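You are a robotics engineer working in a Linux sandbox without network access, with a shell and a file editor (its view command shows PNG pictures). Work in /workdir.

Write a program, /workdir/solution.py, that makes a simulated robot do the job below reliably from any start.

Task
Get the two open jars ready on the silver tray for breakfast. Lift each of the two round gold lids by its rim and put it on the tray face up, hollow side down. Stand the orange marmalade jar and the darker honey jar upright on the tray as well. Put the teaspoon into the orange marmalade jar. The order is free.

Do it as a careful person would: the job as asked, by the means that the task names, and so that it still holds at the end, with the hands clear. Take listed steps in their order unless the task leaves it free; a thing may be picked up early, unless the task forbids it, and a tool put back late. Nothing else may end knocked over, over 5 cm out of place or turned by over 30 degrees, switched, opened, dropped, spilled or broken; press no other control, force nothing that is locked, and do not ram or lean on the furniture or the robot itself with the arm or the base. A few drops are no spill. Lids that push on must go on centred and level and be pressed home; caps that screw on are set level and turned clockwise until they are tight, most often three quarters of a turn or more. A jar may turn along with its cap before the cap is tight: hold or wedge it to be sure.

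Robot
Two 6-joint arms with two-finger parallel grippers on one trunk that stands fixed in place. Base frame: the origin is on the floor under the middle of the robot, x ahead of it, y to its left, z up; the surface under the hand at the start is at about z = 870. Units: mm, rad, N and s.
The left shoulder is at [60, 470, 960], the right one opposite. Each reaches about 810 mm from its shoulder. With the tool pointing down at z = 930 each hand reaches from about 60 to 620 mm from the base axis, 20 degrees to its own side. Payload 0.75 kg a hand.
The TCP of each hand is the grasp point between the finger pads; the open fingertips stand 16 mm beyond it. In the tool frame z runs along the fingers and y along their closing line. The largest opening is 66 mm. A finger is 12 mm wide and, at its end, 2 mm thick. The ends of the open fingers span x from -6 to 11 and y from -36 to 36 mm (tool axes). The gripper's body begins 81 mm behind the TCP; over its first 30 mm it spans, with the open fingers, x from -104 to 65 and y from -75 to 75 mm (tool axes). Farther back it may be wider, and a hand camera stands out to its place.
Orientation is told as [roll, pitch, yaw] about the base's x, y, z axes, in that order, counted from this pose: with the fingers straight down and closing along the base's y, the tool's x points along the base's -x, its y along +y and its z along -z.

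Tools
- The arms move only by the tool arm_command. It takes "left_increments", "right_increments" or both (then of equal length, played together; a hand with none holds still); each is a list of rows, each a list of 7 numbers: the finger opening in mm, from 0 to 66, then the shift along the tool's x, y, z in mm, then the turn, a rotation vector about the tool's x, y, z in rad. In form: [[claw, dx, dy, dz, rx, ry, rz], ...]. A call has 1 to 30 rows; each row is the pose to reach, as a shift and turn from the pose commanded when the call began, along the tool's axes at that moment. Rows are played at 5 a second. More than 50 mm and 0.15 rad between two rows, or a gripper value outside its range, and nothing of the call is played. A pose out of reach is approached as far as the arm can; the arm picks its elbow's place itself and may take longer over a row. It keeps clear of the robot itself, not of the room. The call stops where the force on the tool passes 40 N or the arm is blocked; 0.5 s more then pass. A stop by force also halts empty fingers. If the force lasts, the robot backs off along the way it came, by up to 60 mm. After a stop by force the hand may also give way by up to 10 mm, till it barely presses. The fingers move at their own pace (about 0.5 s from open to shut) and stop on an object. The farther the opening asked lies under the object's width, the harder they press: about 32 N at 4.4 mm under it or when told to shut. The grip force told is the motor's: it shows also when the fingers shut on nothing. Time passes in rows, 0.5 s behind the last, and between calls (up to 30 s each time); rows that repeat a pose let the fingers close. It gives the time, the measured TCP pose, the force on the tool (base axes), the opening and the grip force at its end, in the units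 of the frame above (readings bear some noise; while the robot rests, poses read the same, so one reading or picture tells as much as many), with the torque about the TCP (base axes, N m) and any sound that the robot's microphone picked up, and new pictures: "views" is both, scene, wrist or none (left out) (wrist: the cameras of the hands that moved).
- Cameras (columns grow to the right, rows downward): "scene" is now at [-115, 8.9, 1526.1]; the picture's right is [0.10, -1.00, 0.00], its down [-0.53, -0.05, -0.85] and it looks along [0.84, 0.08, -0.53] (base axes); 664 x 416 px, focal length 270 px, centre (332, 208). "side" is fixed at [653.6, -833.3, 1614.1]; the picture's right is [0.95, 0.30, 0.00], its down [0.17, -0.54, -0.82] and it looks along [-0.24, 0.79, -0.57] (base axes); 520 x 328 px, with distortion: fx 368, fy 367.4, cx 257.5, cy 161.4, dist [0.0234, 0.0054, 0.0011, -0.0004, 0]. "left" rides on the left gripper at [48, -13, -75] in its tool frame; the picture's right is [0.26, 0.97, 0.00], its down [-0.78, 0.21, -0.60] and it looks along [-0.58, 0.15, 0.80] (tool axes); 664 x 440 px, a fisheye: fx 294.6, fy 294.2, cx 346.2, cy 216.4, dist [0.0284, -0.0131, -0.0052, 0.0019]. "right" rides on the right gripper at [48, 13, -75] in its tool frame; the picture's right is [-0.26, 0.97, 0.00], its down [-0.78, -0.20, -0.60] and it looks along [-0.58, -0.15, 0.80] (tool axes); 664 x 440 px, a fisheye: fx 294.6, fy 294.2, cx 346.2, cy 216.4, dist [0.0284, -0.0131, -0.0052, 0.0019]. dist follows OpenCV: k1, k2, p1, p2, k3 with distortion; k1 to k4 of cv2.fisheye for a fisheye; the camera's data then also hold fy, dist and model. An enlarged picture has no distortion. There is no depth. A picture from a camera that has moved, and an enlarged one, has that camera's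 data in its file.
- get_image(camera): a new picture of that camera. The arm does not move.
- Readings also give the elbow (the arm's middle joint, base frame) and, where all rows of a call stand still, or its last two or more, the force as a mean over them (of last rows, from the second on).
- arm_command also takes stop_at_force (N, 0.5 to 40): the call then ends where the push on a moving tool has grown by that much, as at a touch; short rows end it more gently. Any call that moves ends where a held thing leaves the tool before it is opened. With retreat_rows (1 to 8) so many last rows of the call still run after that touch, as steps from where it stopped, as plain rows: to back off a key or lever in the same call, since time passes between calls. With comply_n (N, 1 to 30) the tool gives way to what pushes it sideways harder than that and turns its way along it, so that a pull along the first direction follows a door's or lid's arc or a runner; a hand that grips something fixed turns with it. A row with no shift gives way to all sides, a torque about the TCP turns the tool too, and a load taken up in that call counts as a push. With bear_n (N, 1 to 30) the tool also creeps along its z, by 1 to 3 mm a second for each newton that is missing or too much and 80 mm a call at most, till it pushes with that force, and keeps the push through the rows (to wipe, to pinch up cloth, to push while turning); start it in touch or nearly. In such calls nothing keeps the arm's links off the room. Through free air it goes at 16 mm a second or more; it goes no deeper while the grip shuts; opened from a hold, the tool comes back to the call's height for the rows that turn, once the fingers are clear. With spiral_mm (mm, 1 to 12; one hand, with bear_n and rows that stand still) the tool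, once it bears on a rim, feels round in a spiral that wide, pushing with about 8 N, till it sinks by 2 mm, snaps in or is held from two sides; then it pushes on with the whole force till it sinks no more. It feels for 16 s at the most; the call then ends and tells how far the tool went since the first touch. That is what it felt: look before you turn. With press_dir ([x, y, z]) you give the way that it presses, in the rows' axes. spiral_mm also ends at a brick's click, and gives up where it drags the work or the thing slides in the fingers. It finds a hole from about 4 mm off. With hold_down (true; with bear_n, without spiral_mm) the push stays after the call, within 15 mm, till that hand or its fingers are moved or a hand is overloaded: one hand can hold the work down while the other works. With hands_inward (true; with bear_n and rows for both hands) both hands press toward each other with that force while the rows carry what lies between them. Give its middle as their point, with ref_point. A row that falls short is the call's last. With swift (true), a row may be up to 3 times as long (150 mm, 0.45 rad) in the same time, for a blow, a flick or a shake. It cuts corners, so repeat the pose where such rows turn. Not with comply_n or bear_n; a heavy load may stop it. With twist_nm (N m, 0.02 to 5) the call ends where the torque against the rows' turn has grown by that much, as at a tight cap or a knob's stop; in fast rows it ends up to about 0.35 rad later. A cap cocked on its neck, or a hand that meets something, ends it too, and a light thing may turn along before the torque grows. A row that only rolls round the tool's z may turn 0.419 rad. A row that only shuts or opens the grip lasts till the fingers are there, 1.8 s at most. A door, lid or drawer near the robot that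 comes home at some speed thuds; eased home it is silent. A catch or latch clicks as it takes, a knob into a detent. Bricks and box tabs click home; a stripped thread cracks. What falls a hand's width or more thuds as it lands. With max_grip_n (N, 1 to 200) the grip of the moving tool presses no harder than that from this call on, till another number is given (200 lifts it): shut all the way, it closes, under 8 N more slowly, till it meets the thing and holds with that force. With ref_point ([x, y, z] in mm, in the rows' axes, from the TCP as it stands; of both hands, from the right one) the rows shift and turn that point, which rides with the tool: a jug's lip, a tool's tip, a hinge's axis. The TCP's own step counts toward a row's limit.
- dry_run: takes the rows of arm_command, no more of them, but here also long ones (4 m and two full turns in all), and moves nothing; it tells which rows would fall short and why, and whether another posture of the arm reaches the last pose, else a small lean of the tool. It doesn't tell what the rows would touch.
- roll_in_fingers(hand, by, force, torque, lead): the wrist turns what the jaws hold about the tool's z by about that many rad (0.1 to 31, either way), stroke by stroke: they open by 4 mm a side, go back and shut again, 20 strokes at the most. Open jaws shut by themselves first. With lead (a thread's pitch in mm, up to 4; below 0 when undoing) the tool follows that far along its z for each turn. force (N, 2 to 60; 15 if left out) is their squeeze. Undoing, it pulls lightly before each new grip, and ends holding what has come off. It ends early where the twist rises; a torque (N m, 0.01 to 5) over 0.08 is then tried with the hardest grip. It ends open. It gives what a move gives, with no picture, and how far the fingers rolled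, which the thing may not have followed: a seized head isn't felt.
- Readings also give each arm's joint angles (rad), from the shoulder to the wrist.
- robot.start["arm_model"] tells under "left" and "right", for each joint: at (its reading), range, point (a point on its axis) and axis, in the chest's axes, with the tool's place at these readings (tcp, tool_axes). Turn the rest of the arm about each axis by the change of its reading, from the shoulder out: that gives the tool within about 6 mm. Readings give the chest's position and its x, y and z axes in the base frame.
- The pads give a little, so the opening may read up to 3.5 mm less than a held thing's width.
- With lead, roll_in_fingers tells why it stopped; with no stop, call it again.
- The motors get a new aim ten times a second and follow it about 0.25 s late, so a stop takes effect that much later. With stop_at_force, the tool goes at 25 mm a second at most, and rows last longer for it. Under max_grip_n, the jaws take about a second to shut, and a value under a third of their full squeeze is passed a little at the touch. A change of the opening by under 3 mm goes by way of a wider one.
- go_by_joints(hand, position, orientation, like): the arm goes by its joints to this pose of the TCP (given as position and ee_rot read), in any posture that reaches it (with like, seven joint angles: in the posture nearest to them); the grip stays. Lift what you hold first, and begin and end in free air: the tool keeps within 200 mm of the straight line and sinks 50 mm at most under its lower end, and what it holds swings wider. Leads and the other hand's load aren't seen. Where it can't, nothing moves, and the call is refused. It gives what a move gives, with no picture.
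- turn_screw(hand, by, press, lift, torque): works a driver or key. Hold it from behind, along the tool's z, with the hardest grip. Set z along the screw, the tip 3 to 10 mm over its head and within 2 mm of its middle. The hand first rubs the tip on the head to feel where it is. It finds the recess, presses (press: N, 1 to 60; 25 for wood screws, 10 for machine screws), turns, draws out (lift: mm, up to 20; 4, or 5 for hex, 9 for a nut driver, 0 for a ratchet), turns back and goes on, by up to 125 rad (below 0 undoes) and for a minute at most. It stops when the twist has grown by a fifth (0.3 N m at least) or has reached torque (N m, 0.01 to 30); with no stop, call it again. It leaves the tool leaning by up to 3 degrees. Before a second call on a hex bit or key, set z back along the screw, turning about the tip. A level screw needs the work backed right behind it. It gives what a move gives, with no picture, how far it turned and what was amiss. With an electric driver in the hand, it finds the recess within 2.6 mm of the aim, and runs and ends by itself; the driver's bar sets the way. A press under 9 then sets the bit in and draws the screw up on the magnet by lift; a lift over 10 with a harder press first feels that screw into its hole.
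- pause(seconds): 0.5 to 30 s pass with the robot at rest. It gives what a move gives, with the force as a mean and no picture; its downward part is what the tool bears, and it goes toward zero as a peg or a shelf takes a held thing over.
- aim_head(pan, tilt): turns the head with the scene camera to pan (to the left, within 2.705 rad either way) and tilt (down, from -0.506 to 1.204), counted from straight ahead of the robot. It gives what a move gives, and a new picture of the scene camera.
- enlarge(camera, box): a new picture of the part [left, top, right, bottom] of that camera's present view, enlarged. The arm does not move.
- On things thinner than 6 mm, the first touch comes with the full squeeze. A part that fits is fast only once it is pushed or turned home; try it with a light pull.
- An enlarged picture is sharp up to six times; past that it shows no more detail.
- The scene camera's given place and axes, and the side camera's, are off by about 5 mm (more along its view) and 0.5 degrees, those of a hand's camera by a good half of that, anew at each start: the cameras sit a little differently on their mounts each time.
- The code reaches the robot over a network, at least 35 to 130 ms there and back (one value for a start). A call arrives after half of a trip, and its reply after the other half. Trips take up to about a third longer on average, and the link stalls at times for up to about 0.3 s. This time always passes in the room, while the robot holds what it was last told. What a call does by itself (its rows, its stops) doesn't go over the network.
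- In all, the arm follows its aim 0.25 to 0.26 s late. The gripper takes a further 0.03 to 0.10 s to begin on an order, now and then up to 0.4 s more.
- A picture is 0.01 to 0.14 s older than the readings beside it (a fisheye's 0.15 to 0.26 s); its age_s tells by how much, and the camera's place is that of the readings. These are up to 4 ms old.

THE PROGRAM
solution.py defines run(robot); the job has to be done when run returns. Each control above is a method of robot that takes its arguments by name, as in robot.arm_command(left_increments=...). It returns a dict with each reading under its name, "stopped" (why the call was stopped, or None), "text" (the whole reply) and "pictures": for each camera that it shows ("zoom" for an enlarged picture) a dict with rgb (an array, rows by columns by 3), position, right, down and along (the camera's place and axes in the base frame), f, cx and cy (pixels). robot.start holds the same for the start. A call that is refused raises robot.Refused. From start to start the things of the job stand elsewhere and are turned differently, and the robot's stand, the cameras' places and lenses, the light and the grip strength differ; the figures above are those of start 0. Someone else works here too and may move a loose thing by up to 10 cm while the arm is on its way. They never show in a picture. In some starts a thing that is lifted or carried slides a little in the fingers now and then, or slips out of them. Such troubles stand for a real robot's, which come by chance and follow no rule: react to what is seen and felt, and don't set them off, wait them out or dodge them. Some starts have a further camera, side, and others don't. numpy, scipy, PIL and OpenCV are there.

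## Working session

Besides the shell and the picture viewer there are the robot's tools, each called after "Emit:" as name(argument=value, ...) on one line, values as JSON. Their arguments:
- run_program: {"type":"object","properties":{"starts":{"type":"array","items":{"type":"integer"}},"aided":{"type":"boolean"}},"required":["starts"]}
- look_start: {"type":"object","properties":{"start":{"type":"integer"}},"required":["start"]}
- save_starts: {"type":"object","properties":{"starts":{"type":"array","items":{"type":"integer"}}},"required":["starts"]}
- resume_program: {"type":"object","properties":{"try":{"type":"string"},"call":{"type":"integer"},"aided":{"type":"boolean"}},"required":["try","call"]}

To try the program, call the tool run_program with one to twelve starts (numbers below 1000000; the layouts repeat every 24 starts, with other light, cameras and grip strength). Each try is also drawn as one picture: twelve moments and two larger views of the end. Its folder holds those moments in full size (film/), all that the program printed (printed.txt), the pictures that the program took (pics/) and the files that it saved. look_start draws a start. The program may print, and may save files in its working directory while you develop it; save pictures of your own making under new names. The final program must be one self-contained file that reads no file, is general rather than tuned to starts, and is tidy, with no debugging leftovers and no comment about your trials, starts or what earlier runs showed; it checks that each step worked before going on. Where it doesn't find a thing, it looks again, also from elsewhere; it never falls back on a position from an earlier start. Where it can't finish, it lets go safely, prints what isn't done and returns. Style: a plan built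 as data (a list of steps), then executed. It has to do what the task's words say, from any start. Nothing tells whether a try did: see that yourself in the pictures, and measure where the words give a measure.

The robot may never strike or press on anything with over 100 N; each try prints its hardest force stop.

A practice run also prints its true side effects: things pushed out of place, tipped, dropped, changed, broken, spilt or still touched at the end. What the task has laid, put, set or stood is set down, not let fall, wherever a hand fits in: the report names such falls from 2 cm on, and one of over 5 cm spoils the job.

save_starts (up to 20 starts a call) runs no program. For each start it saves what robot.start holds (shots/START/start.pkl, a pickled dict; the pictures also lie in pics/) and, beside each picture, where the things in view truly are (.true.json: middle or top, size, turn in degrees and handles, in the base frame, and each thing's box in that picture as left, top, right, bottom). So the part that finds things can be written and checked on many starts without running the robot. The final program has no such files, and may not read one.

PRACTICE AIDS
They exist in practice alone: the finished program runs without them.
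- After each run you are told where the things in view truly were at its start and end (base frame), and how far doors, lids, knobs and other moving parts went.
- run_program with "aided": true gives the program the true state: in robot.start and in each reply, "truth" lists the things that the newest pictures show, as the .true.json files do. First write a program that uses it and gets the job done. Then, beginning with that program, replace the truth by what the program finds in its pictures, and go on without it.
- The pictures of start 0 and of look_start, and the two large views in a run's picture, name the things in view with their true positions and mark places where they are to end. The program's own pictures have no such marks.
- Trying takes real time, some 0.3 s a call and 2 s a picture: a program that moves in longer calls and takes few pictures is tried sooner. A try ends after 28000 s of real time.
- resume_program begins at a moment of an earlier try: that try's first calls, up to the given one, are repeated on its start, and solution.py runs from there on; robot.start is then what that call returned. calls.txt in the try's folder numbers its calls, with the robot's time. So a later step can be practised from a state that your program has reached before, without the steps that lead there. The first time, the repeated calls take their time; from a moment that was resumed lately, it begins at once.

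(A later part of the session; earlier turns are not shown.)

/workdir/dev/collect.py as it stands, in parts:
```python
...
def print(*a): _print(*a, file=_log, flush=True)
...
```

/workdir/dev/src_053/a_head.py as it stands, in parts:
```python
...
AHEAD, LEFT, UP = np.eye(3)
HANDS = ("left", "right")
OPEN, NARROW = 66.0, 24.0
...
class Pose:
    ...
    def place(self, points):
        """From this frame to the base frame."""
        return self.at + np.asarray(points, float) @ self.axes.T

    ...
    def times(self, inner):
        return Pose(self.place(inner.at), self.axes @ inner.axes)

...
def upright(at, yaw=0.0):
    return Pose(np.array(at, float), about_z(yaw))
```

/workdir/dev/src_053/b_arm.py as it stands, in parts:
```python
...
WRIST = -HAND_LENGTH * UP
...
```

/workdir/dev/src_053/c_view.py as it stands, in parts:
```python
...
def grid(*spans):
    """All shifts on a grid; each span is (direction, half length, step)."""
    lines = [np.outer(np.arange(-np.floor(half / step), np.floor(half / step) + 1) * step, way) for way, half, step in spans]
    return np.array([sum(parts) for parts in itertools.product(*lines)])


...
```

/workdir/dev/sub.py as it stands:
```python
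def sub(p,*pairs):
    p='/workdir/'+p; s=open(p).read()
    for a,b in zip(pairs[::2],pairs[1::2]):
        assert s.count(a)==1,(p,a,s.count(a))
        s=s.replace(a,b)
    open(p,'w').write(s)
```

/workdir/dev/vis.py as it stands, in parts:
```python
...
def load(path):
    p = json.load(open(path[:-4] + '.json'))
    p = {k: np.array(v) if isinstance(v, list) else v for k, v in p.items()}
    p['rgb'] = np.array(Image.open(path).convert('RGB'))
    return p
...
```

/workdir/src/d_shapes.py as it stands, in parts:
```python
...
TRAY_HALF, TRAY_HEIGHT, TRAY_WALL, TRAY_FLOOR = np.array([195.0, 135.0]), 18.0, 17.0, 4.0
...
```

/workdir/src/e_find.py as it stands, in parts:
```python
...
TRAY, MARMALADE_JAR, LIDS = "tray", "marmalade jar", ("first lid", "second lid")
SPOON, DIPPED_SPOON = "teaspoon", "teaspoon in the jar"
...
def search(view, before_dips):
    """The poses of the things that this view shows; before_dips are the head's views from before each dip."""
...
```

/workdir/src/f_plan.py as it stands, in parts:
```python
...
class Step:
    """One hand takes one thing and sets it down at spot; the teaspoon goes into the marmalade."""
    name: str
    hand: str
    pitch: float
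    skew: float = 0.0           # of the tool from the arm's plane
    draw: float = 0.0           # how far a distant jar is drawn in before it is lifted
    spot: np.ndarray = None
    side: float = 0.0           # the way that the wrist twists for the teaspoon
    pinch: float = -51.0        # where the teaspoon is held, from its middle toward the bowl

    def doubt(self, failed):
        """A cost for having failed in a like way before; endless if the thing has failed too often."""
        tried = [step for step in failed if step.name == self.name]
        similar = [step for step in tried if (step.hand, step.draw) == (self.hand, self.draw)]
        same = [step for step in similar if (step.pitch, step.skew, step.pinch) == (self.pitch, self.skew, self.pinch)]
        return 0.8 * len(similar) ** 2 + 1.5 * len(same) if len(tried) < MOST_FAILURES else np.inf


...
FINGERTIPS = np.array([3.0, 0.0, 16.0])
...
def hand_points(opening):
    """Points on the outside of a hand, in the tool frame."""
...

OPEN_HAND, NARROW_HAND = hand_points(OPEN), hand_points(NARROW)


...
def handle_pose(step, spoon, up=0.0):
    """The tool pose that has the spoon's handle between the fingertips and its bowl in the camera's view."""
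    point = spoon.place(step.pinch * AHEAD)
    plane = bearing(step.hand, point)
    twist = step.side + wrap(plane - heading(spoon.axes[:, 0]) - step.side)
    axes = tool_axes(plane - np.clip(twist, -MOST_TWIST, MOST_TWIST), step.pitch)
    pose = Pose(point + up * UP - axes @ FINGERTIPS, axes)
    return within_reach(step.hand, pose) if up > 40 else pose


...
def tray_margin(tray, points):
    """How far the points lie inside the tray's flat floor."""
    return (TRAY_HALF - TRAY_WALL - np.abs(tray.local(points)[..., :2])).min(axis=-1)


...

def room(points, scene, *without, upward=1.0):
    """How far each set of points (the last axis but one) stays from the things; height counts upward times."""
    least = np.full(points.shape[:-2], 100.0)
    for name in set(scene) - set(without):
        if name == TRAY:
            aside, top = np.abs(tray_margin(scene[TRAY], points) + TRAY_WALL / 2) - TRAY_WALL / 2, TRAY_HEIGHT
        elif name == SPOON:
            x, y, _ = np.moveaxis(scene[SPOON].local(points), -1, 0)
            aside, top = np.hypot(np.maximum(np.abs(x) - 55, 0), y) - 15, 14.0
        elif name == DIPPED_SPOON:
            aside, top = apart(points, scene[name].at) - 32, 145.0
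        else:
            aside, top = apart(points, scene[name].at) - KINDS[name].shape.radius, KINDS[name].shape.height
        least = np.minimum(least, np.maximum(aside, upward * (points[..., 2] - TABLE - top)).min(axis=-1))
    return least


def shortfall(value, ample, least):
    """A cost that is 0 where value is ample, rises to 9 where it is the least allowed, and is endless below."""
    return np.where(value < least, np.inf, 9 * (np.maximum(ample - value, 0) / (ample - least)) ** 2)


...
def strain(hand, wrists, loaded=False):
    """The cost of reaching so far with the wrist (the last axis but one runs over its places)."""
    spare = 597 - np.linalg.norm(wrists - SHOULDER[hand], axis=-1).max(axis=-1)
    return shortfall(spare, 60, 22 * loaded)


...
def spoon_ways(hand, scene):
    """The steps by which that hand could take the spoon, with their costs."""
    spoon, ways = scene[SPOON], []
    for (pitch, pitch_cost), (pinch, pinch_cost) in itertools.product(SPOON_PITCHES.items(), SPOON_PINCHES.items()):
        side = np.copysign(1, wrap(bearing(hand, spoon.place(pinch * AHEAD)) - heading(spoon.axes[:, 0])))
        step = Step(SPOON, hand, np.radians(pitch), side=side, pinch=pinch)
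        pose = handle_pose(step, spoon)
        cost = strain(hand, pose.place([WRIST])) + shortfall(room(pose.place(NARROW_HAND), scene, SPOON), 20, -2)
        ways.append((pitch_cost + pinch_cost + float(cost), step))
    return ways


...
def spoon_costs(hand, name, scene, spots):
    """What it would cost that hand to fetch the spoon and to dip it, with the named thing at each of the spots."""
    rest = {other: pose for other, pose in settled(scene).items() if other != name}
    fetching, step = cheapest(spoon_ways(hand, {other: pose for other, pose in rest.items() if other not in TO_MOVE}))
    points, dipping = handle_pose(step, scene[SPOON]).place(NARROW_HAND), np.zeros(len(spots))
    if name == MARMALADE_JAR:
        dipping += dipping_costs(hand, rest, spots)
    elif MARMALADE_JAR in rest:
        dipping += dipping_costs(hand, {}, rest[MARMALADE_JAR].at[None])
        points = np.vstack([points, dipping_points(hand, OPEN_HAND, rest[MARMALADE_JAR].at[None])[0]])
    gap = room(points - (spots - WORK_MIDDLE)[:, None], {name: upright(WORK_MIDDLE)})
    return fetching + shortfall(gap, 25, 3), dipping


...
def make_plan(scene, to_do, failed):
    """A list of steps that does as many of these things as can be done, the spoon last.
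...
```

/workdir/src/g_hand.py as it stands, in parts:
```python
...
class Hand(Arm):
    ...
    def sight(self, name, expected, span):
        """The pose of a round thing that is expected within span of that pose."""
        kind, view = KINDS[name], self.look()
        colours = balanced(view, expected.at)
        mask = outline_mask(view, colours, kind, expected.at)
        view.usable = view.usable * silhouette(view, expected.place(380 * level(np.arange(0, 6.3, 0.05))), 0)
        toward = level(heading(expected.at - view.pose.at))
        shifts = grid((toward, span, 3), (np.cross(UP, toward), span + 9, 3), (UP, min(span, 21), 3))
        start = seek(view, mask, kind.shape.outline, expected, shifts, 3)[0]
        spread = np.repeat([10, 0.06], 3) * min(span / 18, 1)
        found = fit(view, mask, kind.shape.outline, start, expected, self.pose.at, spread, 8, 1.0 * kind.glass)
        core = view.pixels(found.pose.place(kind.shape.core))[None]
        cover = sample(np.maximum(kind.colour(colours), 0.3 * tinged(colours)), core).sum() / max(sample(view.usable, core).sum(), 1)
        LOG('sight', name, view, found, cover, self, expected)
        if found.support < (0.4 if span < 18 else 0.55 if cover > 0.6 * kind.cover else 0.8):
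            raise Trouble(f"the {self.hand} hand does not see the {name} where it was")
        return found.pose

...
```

```bash
cd /workdir && ls && ls runs 2>/dev/null | tail -5; cat dev/sum.py | head -60; cat dev/log.py; cat dev/final.sh
```

```text
dev
pics
runs
shots
solution.py
src
start0
055_start149
055_start150
055_start151
055_start152
055_start153
import sys,glob,re
for r in sorted(glob.glob('/workdir/runs/'+sys.argv[1]+'*'),key=lambda r:int(r.split('start')[1])):
    L=open(r+'/log.txt').read().split('\n')
    steps=[l.split('STEP ')[1].split() for l in L if 'STEP' in l]
    print(r.split('/')[-1],'t',L[-2].split()[1] if L[-2].strip() else '?',' '.join(s[0][:3]+(s[2][0] if s[0]!='teaspoon' else s[1][0]).upper() for s in steps))
    for l in L:
        if re.search('TROUBLE|STOPPED|SOUND|Error|MOVED|NOTE',l): print('    ',l[:int(sys.argv[2]) if len(sys.argv)>2 else 150])


# ---------------------------------------------------------------- development logging
import pickle, time, traceback
from PIL import Image
np.set_printoptions(precision=1, suppress=True, linewidth=200)
_log = open('log.txt', 'w')
DEBUG, _STATE, _DATA = [], dict(truth=None, calls=0, t=0, pics=0), []
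def say(*a): print('%3d %5.0f' % (_STATE['calls'], _STATE['t']), *a, file=_log, flush=True)
def _draw(v, items, name):
    im = np.clip(v.rgb * 1.2, 0, 255).astype(np.uint8)
    for pts, col in items:
        for u in v.pixels(pts):
            if np.all(np.abs(u) < 5000): cv2.circle(im, (int(u[0] * 16), int(u[1] * 16)), 10, col, -1, cv2.LINE_AA, 4)
    cv2.putText(im, '%d %s' % (_STATE['calls'], name), (8, 22), 0, .7, (255, 255, 0), 2)
    Image.fromarray(im).save('v%03d.jpg' % _STATE['calls'], quality=88)
def _truth(name, near):
    key = {'first lid': 'lid', 'second lid': 'lid', 'marmalade jar': 'orange marmalade jar', 'tray': 'baking tray'}.get(name, name)
    c = [t for t in _STATE['truth'] or [] if t['name'] == key]
    return min(c, key=lambda t: apart(np.array(t['centre']), near)) if c else None
def _tell(name, near):
    t = _truth(name, near)
    return 'true %s foot %s tilt %s yaw %s' % (t['centre'][:2], t['foot_top_z'], t['tilt'], t['yaw']) if t else ''
def LOG(what, *a):
    if what == 'sight':
        name, view, found, cover, hand, expected = a
        say(' sight', name, 'sup %.2f vis %.2f cov %.2f' % (found.support, found.visible, cover), 'at', found.pose.at, 'moved', found.pose.at - expected.at,
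            'tilt', np.degrees(found.pose.axes[:2, 2] @ about_z(bearing(hand.hand, found.pose.at))[:2, :2]), 'mount %.2f' % hand.mount_support, _tell(name, found.pose.at))
        if KINDS[name].glass: pickle.dump(dict(name=name, rgb=cv2.imencode('.png', view.rgb.astype(np.uint8))[1], cam=(view.focal, view.middle, view.dist), view=(view.pose.at, view.pose.axes), tool=(hand.pose.at, hand.pose.axes), expected=(expected.at, expected.axes), found=(found.pose.at, found.pose.axes), support=found.support), open('s%03d.pkl' % _STATE['calls'], 'wb'))
        _draw(view, [(KINDS[name].shape.outline(found.pose, view.pose.at)[0], (0, 255, 0))], name)
    elif what == 'spoon':
        view, pose, score, hand, expected = a
        say(' spoon', '%.2f' % score, pose.at, 'moved', pose.at - expected.at, 'yaw %.1f' % np.degrees(heading(pose.axes[:, 0])), _tell(SPOON, pose.at))
        _draw(view, [(pose.place(SPOON_PATTERN[0][SPOON_PATTERN[1] < 0]), (0, 255, 0))], 'spoon')
    elif what == 'pair':
        empty, view, hand, held, score = a
        pickle.dump(dict(a=empty.rgb.astype(np.uint8), b=view.rgb.astype(np.uint8), cam=(view.focal, view.middle, view.dist), pa=(empty.pose.at, empty.pose.axes), pb=(view.pose.at, view.pose.axes), tool=(hand.pose.at, hand.pose.axes), hand=hand.hand, truth=dict(_STATE.get('all', {}))), open('p%03d.pkl' % _STATE['calls'], 'wb'))
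        _draw(view, [(hand.pose.times(held).place(SPOON_PATTERN[0][SPOON_PATTERN[1] < 0]), (0, 255, 0))], 'pair'); say('  pair %.2f tilt %.0f' % (score, np.degrees(np.arcsin(-hand.pose.times(held).axes[2, 0]))), held.place(_STATE['step'].pinch * AHEAD), _tell(SPOON, hand.pose.at))
    elif what == 'below':
        view, surface, share, area = a
        say('  below %.2f area %d' % (share, area)); _draw(view, [(surface, (0, 255, 0))], 'below %.2f' % share)
    elif what == 'at':
        tag, hand, goal = a
        if 'gripped' in tag: _STATE['gripped'] = True
        say(' ', tag, 'err', (hand.pose.at - goal.at) @ about_z(bearing(hand.hand, goal.at)), 'deg', np.degrees(turn_of(hand.pose.axes @ goal.axes.T) @ about_z(bearing(hand.hand, goal.at))),
            'w %.1f' % hand.width, 'F', np.array(_STATE['reply'][hand.hand + '_contact_force']) @ about_z(bearing(hand.hand, goal.at)), 'q', hand.joints.round(2).tolist())
    elif what == 'look':
        hand, tag = a
        if LOOKS or tag == 'spoon left': _draw(hand.look(), [], tag)
        name = _STATE['step'].name
        say('  look', tag, _tell(name, hand.pose.at))
    elif what == 'scene':
        sc = a[0]; out = []
        for n, p in sc.items():
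            t = _truth(n, p.at); out.append('%s %s%s' % (n[:3], p.at[:2].round(), '%s' % (p.at - t['centre'])[:2].round() if t else ''))
        say('scene', *out, *DEBUG); DEBUG.clear()
    elif what == 'step':
        s = _STATE['step'] = a[0]; _STATE['gripped'] = False
        say('STEP', s.name, s.hand, round(np.degrees(s.pitch)), s.skew, s.draw, s.spot if s.spot is not None else s.pinch)
    else:
        say(what, *a)
def _note_truth(truth):
    _STATE['truth'] = truth; T = _STATE.setdefault('all', {})
    for t in truth:
        if 'size' not in t: continue
        n = t['name']
        if n == 'lid': n = 'lid%d' % (t['size'][0] > 60.5)
        mine = _STATE.get('step') and {'first lid': 'lid', 'second lid': 'lid', MARMALADE_JAR: 'orange marmalade jar'}.get(_STATE['step'].name, _STATE['step'].name) == t['name'] and _STATE.get('gripped')
        if n in T and not mine and (np.linalg.norm(np.subtract(T[n]['centre'], t['centre'])) > 4 or abs(T[n]['tilt'] - t['tilt']) > 4):
            say('MOVED', n, T[n]['centre'], '->', t['centre'], 'yaw', T[n]['yaw'], '->', t['yaw'], 'tilt', t['tilt'])
        T[n] = t
class _Spy:
    def __init__(self, robot): self._robot, self.start, self.Refused = robot, robot.start, robot.Refused
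    def __getattr__(self, name):
        def call(**k):
            r = getattr(self._robot, name)(**k)
            _STATE['reply'] = r; _STATE['calls'] += 1; _STATE['t'] = r.get('t', _STATE['t'])
            if r.get('truth'): _note_truth(r['truth'])
            if r.get('stopped'): say('STOPPED', r['stopped'])
            for line in r['text'].split('\n'):
                if 'sound' in line or 'heard' in line: say('SOUND', line)
            return r
        return call
_play = Arm.play
_joints = open('joints.txt', 'w')
def _logged_play(self, aims, **options):
    try: _play(self, aims, **options)
    finally:
        f = lambda v: ' '.join('%5d' % round(x * 1000) for x in v)
        print(_STATE['calls'], self.hand[0], 'n%2d' % len(aims), 'q', f(self.joints), '| lag', f(self.joints - joints_for(self.hand, aims[-1])), '| z %.1f' % self.pose.at[2], 'F', np.array(_STATE['reply'][self.hand + '_contact_force']) @ about_z(self.joints[0]), file=_joints, flush=True)
Arm.play = _logged_play
_head_view = head_view
def head_view(robot, pan):
    view = _head_view(robot, pan)
    Image.fromarray(view.rgb.astype(np.uint8)).save('h%03d.png' % _STATE['calls'])
    pickle.dump(dict(at=view.pose.at, axes=view.pose.axes, f=view.focal, c=view.middle, truth=dict(_STATE.get('all', {}))), open('h%03d.pkl' % _STATE['calls'], 'wb'))
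    return view
_run = run
LOOKS = False
def run(robot):
    if robot.start.get('truth'): _note_truth(robot.start['truth'])
    spy = _Spy(robot)
    if 'left' not in robot.start.get('pictures', {}):
        spy.start = {**robot.start, 'pictures': {h: robot.get_image(camera=h)['pictures'][h] for h in HANDS}}
        _init = Arm.__init__
        def init(self, *a):
            _init(self, *a); self.aim = resting(self.hand, 0.5)
        Arm.__init__ = init
    try: _run(spy)
    except Exception: say(traceback.format_exc()); print(traceback.format_exc()[-300:])
cd /workdir; cat src/[a-z]_*.py | grep -v -E '^\s*(LOG\(|DEBUG\.)' > dev/final.py; python -c "import ast;ast.parse(open('/workdir/dev/final.py').read())"; grep -n -E 'LOG|DEBUG' dev/final.py; wc dev/final.py
```

```bash
cd /workdir && python dev/sum.py 055 170 | grep -v NOTE | head -60; grep -n "sight marm" runs/055_start146/log.txt | cut -c1-200; sed -n '150,200p' runs/055_start149/log.txt | cut -c1-220
```

```text
055_start136 t 403 honR marL secL firR firL teaL
055_start143 t 478 firR honR secL secR marL teaL
055_start144 t 310 firR secL honR marL teaL
     156   274 MOVED teaspoon [361.0, 286.0, 877.0] -> [362.0, 286.0, 877.0] yaw -111.0 -> -111.0 tilt 5
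055_start145 t 316 secL marL honR firR teaL
055_start146 t 406 honR firR secL marL teaR teaR teaR teaR teaR teaR
     132   252 TROUBLE the right hand does not see the marmalade jar where it was
     141   280 TROUBLE the right hand does not see the marmalade jar where it was
     150   309 TROUBLE the right hand does not see the marmalade jar where it was
     159   336 TROUBLE the right hand does not see the marmalade jar where it was
     168   364 TROUBLE the right hand does not see the marmalade jar where it was
     177   392 TROUBLE the right hand does not see the marmalade jar where it was
055_start147 t 535 firR secR honR firR secR marL marR teaR teaR
     248   442 MOVED teaspoon [310.0, -279.0, 877.0] -> [341.0, -210.0, 877.0] yaw 61.0 -> 62.0 tilt 0
     252   448 TROUBLE the right hand does not see the teaspoon where it was
055_start148 t 308 honR secL marL firR teaL
055_start149 t 334 honR marL firR secL teaR teaR
     141   260 MOVED teaspoon [327.0, -49.0, 877.0] -> [357.0, -103.0, 877.0] yaw 44.0 -> 44.0 tilt 18
     145   265 TROUBLE the right hand does not see the teaspoon where it was
     174   320 STOPPED stopped in row 11 (right hand): the held thing left the tool; the commanded pose is now the measured one
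     174   320 SOUND heard: thud
     178   328 TROUBLE the right arm was stopped: stopped in row 11 (right hand): the held thing left the tool; the commanded pose is now the measured one
055_start150 t 358 marL firR honR secL secR teaL
055_start151 t 354 firR marL honR secL teaL
055_start152 t 390 firL secL honR honL marL teaL
055_start153 t 305 firR honR marL secL teaL
46: 98   187  sight marmalade jar sup 0.86 vis 0.91 cov 0.59 at [718.4 234.8 856.2] moved [  1.5  10.2 -13.8] tilt [1.4 1.7] mount 1.00 true [724.0, 230.0] foot [870.0, 973.0] tilt 0 yaw -118.0
47:100   189  sight marmalade jar sup 0.76 vis 1.00 cov 0.56 at [719.6 235.1 856.7] moved [1.2 0.3 0.5] tilt [1.3 1.8] mount 1.00 true [724.0, 230.0] foot [870.0, 973.0] tilt 0 yaw -118.0
48:102   191  sight marmalade jar sup 0.84 vis 0.73 cov 0.53 at [721.5 233.9 859. ] moved [ 2.  -1.2  2.3] tilt [1.2 1.9] mount 1.00 true [724.0, 230.0] foot [870.0, 973.0] tilt 0 yaw -118.0
49:104   194  sight marmalade jar sup 0.59 vis 0.39 cov 1.49 at [725.4 234.1 856.5] moved [ 3.9  0.2 -2.4] tilt [3.2 1.7] mount 1.00 true [724.0, 230.0] foot [870.0, 973.0] tilt 0 yaw -118.0
50:106   195  sight marmalade jar sup 0.66 vis 0.41 cov 0.85 at [725.5 231.7 856.9] moved [ 0.1 -2.5  0.3] tilt [3.9 2.6] mount 1.00 true [724.0, 230.0] foot [870.0, 973.0] tilt 0 yaw -118.0
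62:132   252  sight marmalade jar sup 0.55 vis 1.00 cov 0.53 at [545.2 -92.1 868.7] moved [-4.5 -9.6 -1.3] tilt [4.7 0.1] mount 1.00 true [551.0, -80.0] foot [874.0, 977.0] tilt 0 yaw -147.0
66:141   280  sight marmalade jar sup 0.53 vis 1.00 cov 0.54 at [545.3 -91.4 869.7] moved [-4.4 -8.8 -0.3] tilt [4.3 0.9] mount 1.00 true [551.0, -80.0] foot [874.0, 977.0] tilt 0 yaw -147.0
70:150   309  sight marmalade jar sup 0.50 vis 1.00 cov 0.51 at [544.8 -92.  868.6] moved [-5.  -9.3 -1.4] tilt [4.7 0.2] mount 1.00 true [551.0, -80.0] foot [874.0, 977.0] tilt 0 yaw -147.0
74:159   336  sight marmalade jar sup 0.50 vis 1.00 cov 0.55 at [546.2 -91.  869.7] moved [-3.5 -8.4 -0.3] tilt [4.1 1.1] mount 1.00 true [551.0, -80.0] foot [874.0, 977.0] tilt 0 yaw -147.0
78:168   364  sight marmalade jar sup 0.54 vis 1.00 cov 0.50 at [545.3 -90.5 867.7] moved [-4.5 -7.9 -2.3] tilt [4.6 1.3] mount 1.00 true [551.0, -80.0] foot [874.0, 977.0] tilt 0 yaw -147.0
82:177   392  sight marmalade jar sup 0.51 vis 1.00 cov 0.53 at [545.1 -91.5 868. ] moved [-4.6 -8.8 -2. ] tilt [4.5 0.8] mount 1.00 true [551.0, -80.0] foot [874.0, 977.0] tilt 0 yaw -147.0
```

```bash
cd /workdir && cat > dev/sup.py <<'E'
import glob,re,numpy as np,sys
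rows=[]
for r in sorted(glob.glob('/workdir/runs/0[45]*')):
    if int(r.split('/')[-1][:3])<46: continue
    try: L=open(r+'/log.txt').read().split('\n')
    except: continue
    first=True; step=''
    for i,l in enumerate(L):
        if 'STEP' in l: first=True; step=l.split('STEP ')[1].split()[0]
        m=re.search(r'sight (\w+) \w+ sup ([\d.]+) vis ([\d.]+) cov ([\d.]+) at \[(.*?)\] moved \[(.*?)\]',l)
        if m and first:
            first=False
            t=re.search(r'true \[(.*?)\] foot \[(.*?)\] tilt (\d+)',l)
            at=np.array(m[5].split(),float)
            err=np.hypot(*(at[:2]-np.array(t[1].split(','),float))) if t else -1
            rows.append((step,m[1],float(m[2]),float(m[4]),err,int(t[3]) if t else -1,r.split('/')[-1],l.split()[0]))
for key in sorted({r[:2] for r in rows}):
    s=[r for r in rows if r[:2]==key]
    print(key,len(s),'sup pct',np.percentile([r[2] for r in s],[0,2,5,10,50]).round(2))
    for r in sorted(s,key=lambda r:r[2])[:12]:
        if r[2]<0.7: print('    sup %.2f cov %.2f err %.0f tilt %d'%r[2:6],*r[6:])
E
python dev/sup.py
```

```text
('first', 'first') 97 sup pct [0.94 0.96 0.96 0.97 0.99]
('honey', 'honey') 113 sup pct [0.48 0.49 0.57 0.67 0.9 ]
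    sup 0.48 cov 0.39 err 8 tilt 0 050_start98 324
    sup 0.49 cov 0.39 err 9 tilt 0 050_start98 240
    sup 0.49 cov 0.38 err 9 tilt 0 050_start98 313
    sup 0.51 cov 0.38 err 8 tilt 0 050_start98 354
    sup 0.52 cov 0.38 err 9 tilt 0 050_start98 251
    sup 0.53 cov 0.39 err 9 tilt 0 050_start98 365
    sup 0.59 cov 0.48 err 12 tilt 0 050_start98 223
    sup 0.60 cov 0.47 err 12 tilt 0 050_start98 335
    sup 0.62 cov 0.49 err 12 tilt 0 050_start98 206
    sup 0.62 cov 0.48 err 11 tilt 0 050_start98 294
    sup 0.63 cov 0.48 err 12 tilt 0 050_start98 189
    sup 0.64 cov 0.47 err 11 tilt 0 050_start98 172
('marmalade', 'marmalade') 128 sup pct [0.17 0.19 0.2  0.22 0.8 ]
    sup 0.17 cov 0.58 err 23 tilt 90 048_start89 170
    sup 0.18 cov 0.57 err 30 tilt 90 048_start73 204
    sup 0.18 cov 0.60 err 30 tilt 90 048_start73 226
    sup 0.19 cov 0.62 err 28 tilt 90 048_start73 259
    sup 0.20 cov 0.59 err 26 tilt 90 048_start73 138
    sup 0.20 cov 0.61 err 25 tilt 90 048_start73 149
    sup 0.20 cov 0.60 err 25 tilt 90 048_start73 160
    sup 0.20 cov 0.59 err 26 tilt 90 048_start73 171
    sup 0.20 cov 0.61 err 28 tilt 90 048_start73 270
    sup 0.21 cov 0.58 err 26 tilt 90 048_start73 182
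    sup 0.21 cov 0.60 err 25 tilt 90 048_start73 237
    sup 0.21 cov 0.57 err 36 tilt 90 048_start89 236
('second', 'second') 98 sup pct [0.95 0.96 0.97 0.98 1.  ]
('teaspoon', 'marmalade') 116 sup pct [0.5  0.52 0.62 0.66 0.87]
    sup 0.50 cov 0.51 err 14 tilt 0 055_start146 150
    sup 0.50 cov 0.55 err 12 tilt 0 055_start146 159
    sup 0.51 cov 0.53 err 13 tilt 0 055_start146 177
    sup 0.53 cov 0.54 err 13 tilt 0 055_start146 141
    sup 0.54 cov 0.50 err 12 tilt 0 055_start146 168
    sup 0.55 cov 0.53 err 13 tilt 0 055_start146 132
    sup 0.65 cov 0.60 err 5 tilt 0 053_start130 126
    sup 0.65 cov 0.83 err 6 tilt 0 054_start135 180
    sup 0.66 cov 0.88 err 8 tilt 0 048_start87 158
    sup 0.66 cov 0.86 err 18 tilt 0 050_start95 132
    sup 0.66 cov 0.50 err 14 tilt 0 053_start125 153
    sup 0.66 cov 0.90 err 8 tilt 0 053_start131 150
```

```bash
cd /workdir && cat >> dev/sup.py <<'E'
print('bad cases')
for r in sorted([r for r in rows if r[5]>20 or r[4]>28],key=lambda r:-r[2])[:25]: print(r[:2],'sup %.2f cov %.2f err %.0f tilt %d'%r[2:6],*r[6:])
E
sed -i 's/<46: continue/<40: continue/' dev/sup.py; python dev/sup.py | sed -n '/bad cases/,$p'
```

```text
bad cases
('marmalade', 'marmalade') sup 0.27 cov 0.47 err 44 tilt 90 048_start89 225
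('marmalade', 'marmalade') sup 0.26 cov 0.46 err 46 tilt 90 048_start89 214
('marmalade', 'marmalade') sup 0.25 cov 0.47 err 44 tilt 90 048_start89 181
('marmalade', 'marmalade') sup 0.25 cov 0.47 err 44 tilt 90 048_start89 192
('marmalade', 'marmalade') sup 0.25 cov 0.47 err 46 tilt 90 048_start89 203
('marmalade', 'marmalade') sup 0.24 cov 0.47 err 41 tilt 90 048_start89 247
('marmalade', 'marmalade') sup 0.24 cov 0.47 err 46 tilt 90 048_start89 258
('marmalade', 'marmalade') sup 0.23 cov 0.59 err 25 tilt 90 048_start73 248
('marmalade', 'marmalade') sup 0.23 cov 0.46 err 43 tilt 90 048_start89 291
('marmalade', 'marmalade') sup 0.22 cov 0.60 err 25 tilt 90 048_start73 193
('marmalade', 'marmalade') sup 0.22 cov 0.60 err 28 tilt 90 048_start73 215
('marmalade', 'marmalade') sup 0.22 cov 0.47 err 44 tilt 90 048_start89 269
('marmalade', 'marmalade') sup 0.22 cov 0.47 err 44 tilt 90 048_start89 280
('marmalade', 'marmalade') sup 0.21 cov 0.58 err 26 tilt 90 048_start73 182
('marmalade', 'marmalade') sup 0.21 cov 0.60 err 25 tilt 90 048_start73 237
('marmalade', 'marmalade') sup 0.21 cov 0.57 err 36 tilt 90 048_start89 236
('marmalade', 'marmalade') sup 0.20 cov 0.59 err 26 tilt 90 048_start73 138
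('marmalade', 'marmalade') sup 0.20 cov 0.61 err 25 tilt 90 048_start73 149
('marmalade', 'marmalade') sup 0.20 cov 0.60 err 25 tilt 90 048_start73 160
('marmalade', 'marmalade') sup 0.20 cov 0.59 err 26 tilt 90 048_start73 171
('marmalade', 'marmalade') sup 0.20 cov 0.61 err 28 tilt 90 048_start73 270
('marmalade', 'marmalade') sup 0.19 cov 0.62 err 28 tilt 90 048_start73 259
('marmalade', 'marmalade') sup 0.18 cov 0.57 err 30 tilt 90 048_start73 204
('marmalade', 'marmalade') sup 0.18 cov 0.60 err 30 tilt 90 048_start73 226
('marmalade', 'marmalade') sup 0.17 cov 0.58 err 23 tilt 90 048_start89 170
```

```bash
cd /workdir && python - <<'E'
exec(open('dev/sub.py').read())
sub('src/g_hand.py', "if found.support < (0.4 if span < 18 else 0.55 if cover > 0.6 * kind.cover else 0.8):", "if found.support < (0.4 if span < 18 or cover > 0.6 * kind.cover else 0.8):")
E
tail -22 runs/055_start149/log.txt | cut -c1-330; ls runs/055_start149 | head -80 | tr '\n' ' '; tail -12 runs/055_start149/calls.txt | cut -c1-200; cat dev/hv.py | head -30
```

```text
128   229 STEP teaspoon right 0 0.0 0.0 -51
131   241  sight marmalade jar sup 0.96 vis 1.00 cov 0.60 at [557.8 -13.3 882. ] moved [ 9.  -9.2 12. ] tilt [-1.   2.2] mount 1.00 true [549.0, -15.0] foot [874.0, 977.0] tilt 0 yaw 179.0
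133   243  sight marmalade jar sup 0.60 vis 1.00 cov 0.63 at [558.5 -15.7 881. ] moved [ 0.7 -2.4 -1. ] tilt [-2.1  4.1] mount 1.00 true [549.0, -15.0] foot [874.0, 977.0] tilt 0 yaw 179.0
140   258  spoon 0.80 [330. -38. 874.] moved [5. 0. 4.] yaw 48.6 true [327.0, -49.0] foot [870.0, 884.0] tilt 0 yaw 44.0
141   260 MOVED teaspoon [327.0, -49.0, 877.0] -> [357.0, -103.0, 877.0] yaw 44.0 -> 44.0 tilt 18
142   260  spoon 0.01 [322. -25. 878.] moved [-8. 13.  4.] yaw 40.0 true [357.0, -103.0] foot [866.0, 889.0] tilt 18 yaw 44.0
145   265   look spoon left true [357.0, -103.0] foot [866.0, 889.0] tilt 18 yaw 44.0
145   265 TROUBLE the right hand does not see the teaspoon where it was
150   272 scene hon [ 607. -165.][-2. 12.] mar [549.  -4.][-0. 11.] cup [845.   9.] fir [ 508. -162.][-0. 11.] sec [504.  66.][ 2. 11.] tra [556. -46.][-4.  9.] tea [353. -92.][-4. 10.] 0.99 /0.55/0.9 0.73 /0.69/1.0 0.58 /0.64/1.0 0.98 /1.00/1.0 0.96 /1.00/1.0 0.36 0.46/0.00/0.51 0.88/0.00/0.77
150   272 STEP teaspoon right 0 0.0 0.0 -51
153   284  sight marmalade jar sup 0.96 vis 1.00 cov 0.60 at [558.2 -14.1 882.6] moved [  9.4 -10.1  12.6] tilt [-1.   2.2] mount 1.00 true [549.0, -15.0] foot [874.0, 977.0] tilt 0 yaw 179.0
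155   286  sight marmalade jar sup 0.61 vis 1.00 cov 0.65 at [558.  -15.7 880.5] moved [-0.2 -1.6 -2.2] tilt [-2.1  3.9] mount 1.00 true [549.0, -15.0] foot [874.0, 977.0] tilt 0 yaw 179.0
162   301  spoon 0.72 [364.  -93.5 868. ] moved [11. -1. -2.] yaw 44.3 true [357.0, -103.0] foot [866.0, 889.0] tilt 18 yaw 44.0
164   304  spoon 0.77 [361.  -92.5 866. ] moved [-3.  1. -2.] yaw 45.2 true [357.0, -103.0] foot [866.0, 889.0] tilt 18 yaw 44.0
169   310   touch [  0.4  -4.7  -9.  -10.2 -10.4]
171   312   spoon gripped err [-0.6  0.8  3.9] deg [-0.  -0.3 -0.6] w 7.9 F [9.8 0.7 0.5] q [0.91, 0.37, 1.66, 0.0, 1.11, 0.13]
172   314   look spoon lifted true [357.0, -106.0] foot [893.0, 918.0] tilt 18 yaw 43.0
174   320 STOPPED stopped in row 11 (right hand): the held thing left the tool; the commanded pose is now the measured one
174   320 SOUND heard: thud
178   328   look spoon left true [452.0, -42.0] foot [859.0, 899.0] tilt 155 yaw -82.0
178   328 TROUBLE the right arm was stopped: stopped in row 11 (right hand): the held thing left the tool; the commanded pose is now the measured one
183   334 scene hon [ 607. -165.][-2. 12.] mar [549.  -4.][-0. 11.] cup [845.   9.] fir [ 508. -162.][-0. 11.] sec [504.  66.][ 2. 11.] tra [564. -46.][4. 9.] tea [448. -32.][-4. 10.] 0.99 /0.56/0.9 0.73 /0.71/1.0 0.59 /0.65/1.0 0.98 /1.00/1.0 0.97 /1.00/1.0 0.35 0.46/0.00/0.51 0.39/0.97/0.00 0.43/0.94/0.00 H0.00 F0.54
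calls.txt film film.png h007.pkl h007.png h037.pkl h037.png h070.pkl h070.png h099.pkl h099.png h128.pkl h128.png h150.pkl h150.png h183.pkl h183.png joints.txt log.txt pics printed.txt s010.pkl s012.pkl s014.pkl s016.pkl s040.pkl s042.pkl s044.pkl s046.pkl s131.pkl s133.pkl s153.pkl s155.pkl solution.py v010.jpg v012.jpg v014.jpg v016.jpg v040.jpg v042.jpg v044.jpg v046.jpg v073.jpg v075.jpg v077.jpg v102.jpg v104.jpg v106.jpg v131.jpg v133.jpg v140.jpg v142.jpg v145.jpg v153.jpg v155.jpg v162.jpg v164.jpg v178.jpg 172 314.4 s arm_command
173 317.4 s arm_command
174 320.1 s arm_command
175 321.7 s arm_command
176 324.9 s arm_command
177 327.5 s arm_command
178 327.5 s get_image
179 331.9 s arm_command
180 332.7 s go_by_joints
181 333.8 s aim_head
182 333.9 s enlarge
183 333.9 s enlarge
import sys; args=sys.argv[1:]
exec(open('/workdir/dev/common.py').read()); cv2.setNumThreads(1)
def head(f):
    P=pickle.load(open(f,'rb')); rgb=np.array(Image.open(f[:-3]+'png'))
    v=View(dict(rgb=rgb,f=P['f'][0],fy=P['f'][1],cx=P['c'][0],cy=P['c'][1],right=[1,0,0],down=[0,1,0],along=[0,0,1],position=[0,0,0]),Pose(P['at'],P['axes']))
    return v,P['truth']
def hfile(a):
    r,s,c=a.split(':'); return '/workdir/runs/%s_start%s/h%03d.pkl'%(r,s,int(c))
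if __name__=='__main__':
    ims=[]
    for a in args:
        v,T=head(hfile(a)); col=balanced(v,WORK_MIDDLE); sc=search(v,[]); p=sc.get(MARMALADE_JAR) or upright(np.r_[T['orange marmalade jar']['centre'][:2],TABLE])
        u=v.pixels(p.place(50*UP)); box=(u[0]-55,u[1]-55,110,110); it=[(MARMALADE_SHAPE.outline(p,v.pose.at)[0][::2],(0,255,0))]
        ims+=[draw(v,[],box,3,1.5),draw(v,it,box,3,base=outline_mask(v,col,MARMALADE,p.at)),draw(v,it,box,3,base=orange(col))]
    sheet(ims,6 if len(args)>2 else 3)
```

```bash
cd /workdir && python - <<'E'
from PIL import Image
a=Image.open('runs/055_start149/h183.png'); print(a.size)
b=a.crop((470,120,900,416)).resize((1290,888),Image.LANCZOS); b.save('dev/m.png')
E
```

```text
(1328, 416)
```

View /workdir/dev/m.png

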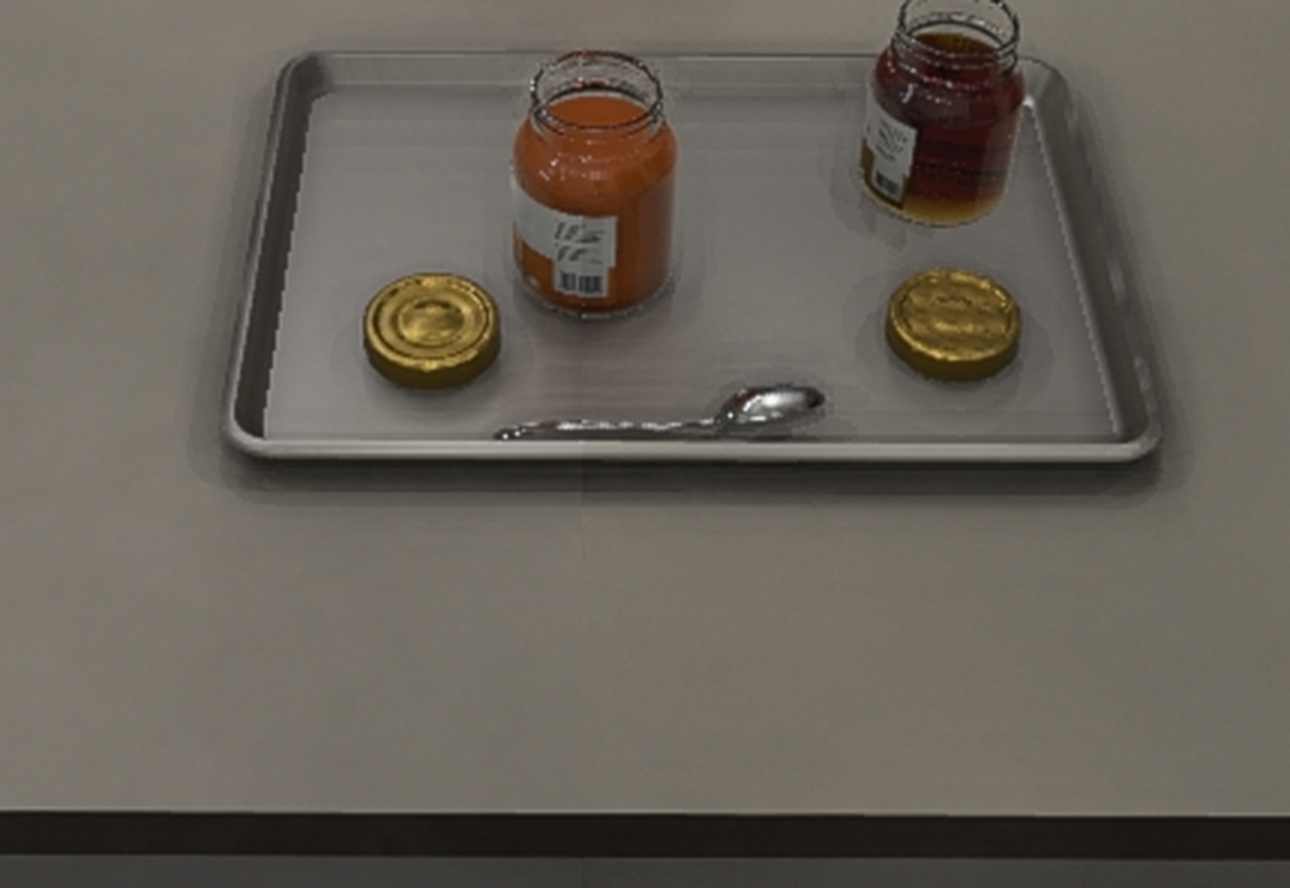

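```bash
cd /workdir && cat dev/spoonstat.py | head -30; cat dev/common.py | head -40; grep -l "held thing left" runs/0[45]*/log.txt | while read f; do awk -v f=$f '/STEP/{s=$4} /TROUBLE/ && s=="teaspoon" && /left the tool|not in the/ {print f, prev} {if(/spoon left/) prev=$0}' $f; done | cut -c1-170
```

```text
import glob,re,os,numpy as np
X=[]
for r in sorted(glob.glob('/workdir/runs/04[4-9]_start*')+glob.glob('/workdir/runs/0[5-9]*_start*')):
    if not os.path.exists(r+'/log.txt'): continue
    for t in open(r+'/log.txt').read().split('STEP ')[1:]:
        if not t.startswith('teaspoon'): continue
        t=t.split(' scene ')[0]
        s=re.findall(r'(\d+) +\d+  spoon (-?[\d.]+) \[(.*?)\] moved \[(.*?)\]',t)
        if not s: continue
        tr=re.findall(r'TROUBLE (.*)',t); g=re.search(r'gripped err .*? w ([\d.]+)',t)
        X.append((min(float(x[1]) for x in s),r[14:].replace('_start',':'),[(x[0],x[1],' '.join(x[3].split())) for x in s],'MOVED' if 'MOVED teaspoon' in t.split('touch')[0] else '',g[1] if g else '',tr[0][4:40] if tr else ''))
X.sort(key=lambda x:x[0]); print(len(X),np.percentile([x[0] for x in X],[25,50,75]))
for x in X[:42]: print(*x[1:])
import sys,pickle,glob,os,time
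DEBUG=[]
for f in sorted(glob.glob('/workdir/src/[a-z]_*.py')): exec(compile(open(f).read(),f,'exec'))
from PIL import Image
np.set_printoptions(precision=1,suppress=True,linewidth=200)
def draw(v,items,box=None,K=1,gain=1.2,base=None):
    im=np.clip(v.rgb*gain,0,255).astype(np.uint8) if base is None else np.repeat((base*200).astype(np.uint8)[...,None],3,2)
    im=cv2.resize(im,None,fx=K,fy=K,interpolation=cv2.INTER_CUBIC)
    for pts,col in items:
        for u in (v.pixels(pts)+.5)*K-.5:
            if np.all(np.abs(u)<5000): cv2.circle(im,(int(u[0]*16),int(u[1]*16)),12,col,-1,cv2.LINE_AA,4)
    if box is not None:
        im=np.pad(im,((600,600),(600,600),(0,0)))[600+int(box[1]*K):600+int(box[1]*K)+int(box[3]*K),600+int(box[0]*K):600+int(box[0]*K)+int(box[2]*K)]
    return im
def sheet(ims,cols,path='/workdir/dev/m.png'):
    h=max(i.shape[0] for i in ims);w=max(i.shape[1] for i in ims)
    W=np.zeros((h*((len(ims)+cols-1)//cols),w*cols,3),np.uint8)
    for k,i in enumerate(ims): W[h*(k//cols):h*(k//cols)+i.shape[0],w*(k%cols):w*(k%cols)+i.shape[1]]=i
    Image.fromarray(W).save(path)
def calib(pic,pose,width=66):
    v=View(pic); v.pose=pose.holding(v.pose); I=upright([0,0,0]); F=finger_mask(v); o=finger_outline(width)
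    p,sc=seek(v,F,o,I,grid(([1,0,0],10,1),([0,1,0],10,1),([0,0,1],9,3)),2)
    f=fit(v,F,o,p,I,v.pose.at,[3,3,3,.005,.005,.005],5)
    return f.pose.holding(v.pose),f
runs/045_start76/log.txt 157   270   look spoon left true [389.0, 113.0] foot [869.0, 885.0] tilt 5 yaw -150.0
runs/045_start77/log.txt 156   286   look spoon left true [257.0, -70.0] foot [795.0, 907.0] tilt 47 yaw 11.0
runs/046_start76/log.txt  30   271   look spoon left true [405.0, 118.0] foot [862.0, 908.0] tilt 21 yaw -154.0
runs/051_start100/log.txt 156   274   look spoon left 
runs/051_start111/log.txt 204   380   look spoon left 
runs/054_start134/log.txt 160   299   look spoon left true [324.0, 117.0] foot [869.0, 885.0] tilt 5 yaw -95.0
runs/054_start138/log.txt 195   343   look spoon left true [304.0, 229.0] foot [863.0, 888.0] tilt 13 yaw 1.0
runs/055_start149/log.txt 178   328   look spoon left true [452.0, -42.0] foot [859.0, 899.0] tilt 155 yaw -82.0
```

```bash
cd /workdir && for s in 100 111; do cat runs/051_start$s/printed.txt; awk '/STEP teaspoon/{p=1} p' runs/051_start$s/log.txt | grep -E "STEP|TROUBLE|scene|STOPPED|spoon 0|gripped" | cut -c1-210; done
```

```text
Lids and jars are on the tray, the teaspoon is in the marmalade.
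130   225 STEP teaspoon left 0 0.0 0.0 -51
140   251  spoon 0.64 [333.  81. 872.] moved [-17. -14.   2.] yaw -156.7 
142   254  spoon 0.69 [334.  85. 872.] moved [1. 4. 0.] yaw -157.6 
151   265   spoon gripped err [ 1.8 -0.1 -1.1] deg [ 0.1 -0.7  0.2] w 8.1 F [11.6 -0.2  3. ] q [-0.86, 0.53, 1.39, -0.0, 1.21, 1.89]
152   267 STOPPED stopped in row 7 (left hand): the held thing left the tool; the commanded pose is now the measured one
156   274 TROUBLE the left arm was stopped: stopped in row 7 (left hand): the held thing left the tool; the commanded pose is now the measured one
162   285 scene tea [353.  99.] mar [517. -42.] fir [ 520. -172.] sec [520.  50.] tra [570. -60.] cup [864. -10.] hon [ 623. -173.] 0.99 /0.75/1.0 0.7 /0.75/1.0 0.53 /0.59/1.0 0.95 /1.00/1.0 0.94 /1.00/1.0 0.48
162   285 STEP teaspoon left 0 0.0 0.0 -51
172   311  spoon 0.77 [336.  83. 874.] moved [-17. -16.   4.] yaw -160.0 
174   313  spoon 0.78 [336.  86. 872.] moved [ 0.  3. -2.] yaw -159.1 
183   325   spoon gripped err [ 0.6 -1.1 -0.6] deg [-0.1 -0.7 -0. ] w 8.0 F [-0.8  0.7 -0.1] q [-0.85, 0.53, 1.39, 0.0, 1.21, 1.92]
201   362 scene tea [517. -42.] mar [517. -42.] fir [ 520. -171.] sec [520.  50.] tra [570. -60.] cup [864.  -9.] hon [ 625. -174.] 0.99 /0.77/1.0 0.69 /0.74/1.0 0.53 /0.47/1.0 0.95 /1.00/1.0 0.94 /1.00/1.0 0.4
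Not done: teaspoon (not found)
157   284 STEP teaspoon left 0 0.0 0.0 -51
167   308  spoon 0.78 [341.  338.5 870. ] moved [-2. -2.  0.] yaw 57.6 
169   310  spoon 0.00 [328.  325.5 860. ] moved [-13. -13. -10.] yaw 48.1 
172   316 TROUBLE the left hand does not see the teaspoon where it was
177   323 scene tra [562. 222.] mar [617. 324.] hon [628. 160.] sec [543. 109.] fir [542. 251.] tea [372. 270.] cup [852. 265.] 0.95 /0.62/1.0 0.61 /0.69/1.0 0.48 /0.73/1.0 0.93 /1.00/1.0 0.9 /1.00/1.0 0.43 0.7
177   323 STEP teaspoon left 0 0.0 0.0 -51
187   349  spoon 0.71 [372. 269. 868.] moved [ 0. -1. -2.] yaw 52.4 
189   351  spoon 0.71 [372. 269. 866.] moved [ 0.  0. -2.] yaw 52.4 
197   362   spoon gripped err [ 2.2 -0.3  4.5] deg [ 0.  -0.8  0.2] w 7.9 F [-7.9  0.3  0.2] q [-0.7, 0.19, 1.94, -0.0, 1.0, -1.62]
200   373 STOPPED stopped in row 26 (left hand): the held thing left the tool; the commanded pose is now the measured one
204   380 TROUBLE the left arm was stopped: stopped in row 26 (left hand): the held thing left the tool; the commanded pose is now the measured one
210   391 scene tra [562. 222.] mar [617. 324.] hon [629. 160.] sec [543. 109.] fir [542. 251.] tea [709. 292.] cup [852. 265.] 0.95 /0.62/1.0 0.63 /0.71/1.0 0.61 /0.66/1.0 0.93 /1.00/1.0 0.9 /1.00/1.0 0.45 0.4
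210   391 STEP marmalade jar left 45 0.0 0 [506. 334. 870.]
220   436   gripped err [-0.3  0.3  0.3] deg [ 0.  -0.4 -0.2] w 56.0 F [ 7.  -0.7  2.7] q [-0.27, 0.29, 1.67, 0.0, 0.38, 0.05]
262   512 scene tra [564. 222.] mar [510. 337.] hon [629. 160.] sec [543. 109.] fir [541. 251.] cup [852. 265.] 0.95 /0.62/1.0 0.66 /0.77/1.0 0.62 /0.67/1.0 0.93 /1.00/1.0 0.91 /1.00/1.0 0.43 0.42/0.00/0.52 0.4
```

```bash
cd /workdir && cp -r src dev/src_055 && python - <<'E'
exec(open('dev/sub.py').read())
sub('src/f_plan.py',
'''    pinch: float = -51.0        # where the teaspoon is held, from its middle toward the bowl
''','''    pinch: float = -51.0        # where the teaspoon is held, from its middle toward the bowl
    aside: float = 0.0          # how far the fingers come down beside its handle, to stay off the tray's rim
''',
'''OPEN_HAND, NARROW_HAND = hand_points(OPEN), hand_points(NARROW)
''','''OPEN_HAND = hand_points(OPEN)
PINCHING_HAND = np.vstack([hand_points(NARROW), FINGERTIPS + grid((LEFT, 10, 5))])
''',
'''    point = spoon.place(step.pinch * AHEAD)
''','''    point = spoon.place((step.pinch, step.aside, 0))
''',
'''def room(points, scene, *without, upward=1.0):
    """How far each set of points (the last axis but one) stays from the things; height counts upward times."""
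''','''def room(points, scene, *without, upward=1.0, wall=TRAY_WALL):
    """How far each set of points (the last axis but one) stays from the things.

    Height counts upward times; of the tray's wall, which slopes inward, only that width counts.
    """
''',
'''aside, top = np.abs(tray_margin(scene[TRAY], points) + TRAY_WALL / 2) - TRAY_WALL / 2, TRAY_HEIGHT''',
'''aside, top = np.abs(tray_margin(scene[TRAY], points) + TRAY_WALL - wall / 2) - wall / 2, TRAY_HEIGHT''',
'''        step = Step(SPOON, hand, np.radians(pitch), side=side, pinch=pinch)
        pose = handle_pose(step, spoon)
        cost = strain(hand, pose.place([WRIST])) + shortfall(room(pose.place(NARROW_HAND), scene, SPOON), 20, -2)
''','''        left, right = np.minimum(room(spoon.place([[(pinch, 15, 0)], [(pinch, -15, 0)]]), {TRAY: scene[TRAY]}), 4)
        step = Step(SPOON, hand, np.radians(pitch), side=side, pinch=pinch, aside=np.clip(left - right, -6, 6))
        pose = handle_pose(step, spoon)
        cost = strain(hand, pose.place([WRIST])) + shortfall(room(pose.place(PINCHING_HAND), scene, SPOON, wall=11), 20, -2)
''',
'.place(NARROW_HAND), np.zeros','.place(PINCHING_HAND), np.zeros')
E
grep -n "NARROW_HAND" src/*.py dev/log.py; cat > dev/ev52.py <<'E'
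exec(open('/workdir/dev/common.py').read())
def LOG(*a): pass
sc={'honey jar':upright((607,-165,870)),MARMALADE_JAR:upright((549,-4,870)),'cup':upright((845,9,870)),LIDS[0]:upright((508,-162,870)),LIDS[1]:upright((504,66,870)),TRAY:upright((564,-46,870),np.pi/2),SPOON:upright((448,-32,870),np.radians(-82))}
for h in HANDS:
    for c,s in spoon_ways(h,sc):
        if np.isfinite(c): print(h,round(c,1),round(np.degrees(s.pitch)),s.pinch,s.aside)
for s in make_plan(sc,[SPOON],[]): print(s)
E
python dev/ev52.py; grep -n "tray" runs/055_start149/printed.txt; python - <<'E'
import pickle
print(pickle.load(open('/workdir/runs/055_start149/h183.pkl','rb'))['truth'])
E
```

```text
Step(name='marmalade jar', hand='left', pitch=np.float64(1.1344640137963142), skew=0.0, draw=0, spot=array([578.,  -4., 870.]), side=0.0, pinch=-51.0, aside=0.0)
Step(name='teaspoon', hand='right', pitch=np.float64(-0.13962634015954636), skew=0.0, draw=0.0, spot=None, side=np.float64(1.0), pinch=0, aside=np.float64(6.0))
{'lid1': {'name': 'lid', 'centre': [502.0, 55.0, 881.0], 'size': [61.0, 61.0, 14.0], 'yaw': 169.0, 'tilt': 0, 'foot_top_z': [874.0, 888.0]}, 'baking tray': {'name': 'baking tray', 'centre': [560.0, -55.0, 879.0], 'size': [390.0, 270.0, 18.0], 'yaw': -90.0, 'tilt': 0, 'foot_top_z': [870.0, 888.0]}, 'lid0': {'name': 'lid', 'centre': [508.0, -173.0, 881.0], 'size': [60.0, 59.0, 14.0], 'yaw': -167.0, 'tilt': 0, 'foot_top_z': [874.0, 888.0]}, 'honey jar': {'name': 'honey jar', 'centre': [609.0, -177.0, 922.0], 'size': [70.0, 70.0, 96.0], 'yaw': 144.0, 'tilt': 0, 'foot_top_z': [874.0, 970.0]}, 'orange marmalade jar': {'name': 'orange marmalade jar', 'centre': [549.0, -15.0, 925.0], 'size': [72.0, 72.0, 103.0], 'yaw': 179.0, 'tilt': 0, 'foot_top_z': [874.0, 977.0]}, 'teaspoon': {'name': 'teaspoon',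 'centre': [452.0, -42.0, 879.0], 'size': [140.0, 29.0, 14.0], 'yaw': -82.0, 'tilt': 155, 'foot_top_z': [859.0, 899.0], 'handles': [[449.0, -23.0, 877.0]]}, 'red cup': {'name': 'red cup', 'centre': [850.0, -5.0, 940.0], 'size': [76.0, 74.0, 140.0], 'yaw': 180.0, 'tilt': 0, 'foot_top_z': [870.0, 1010.0]}}
```

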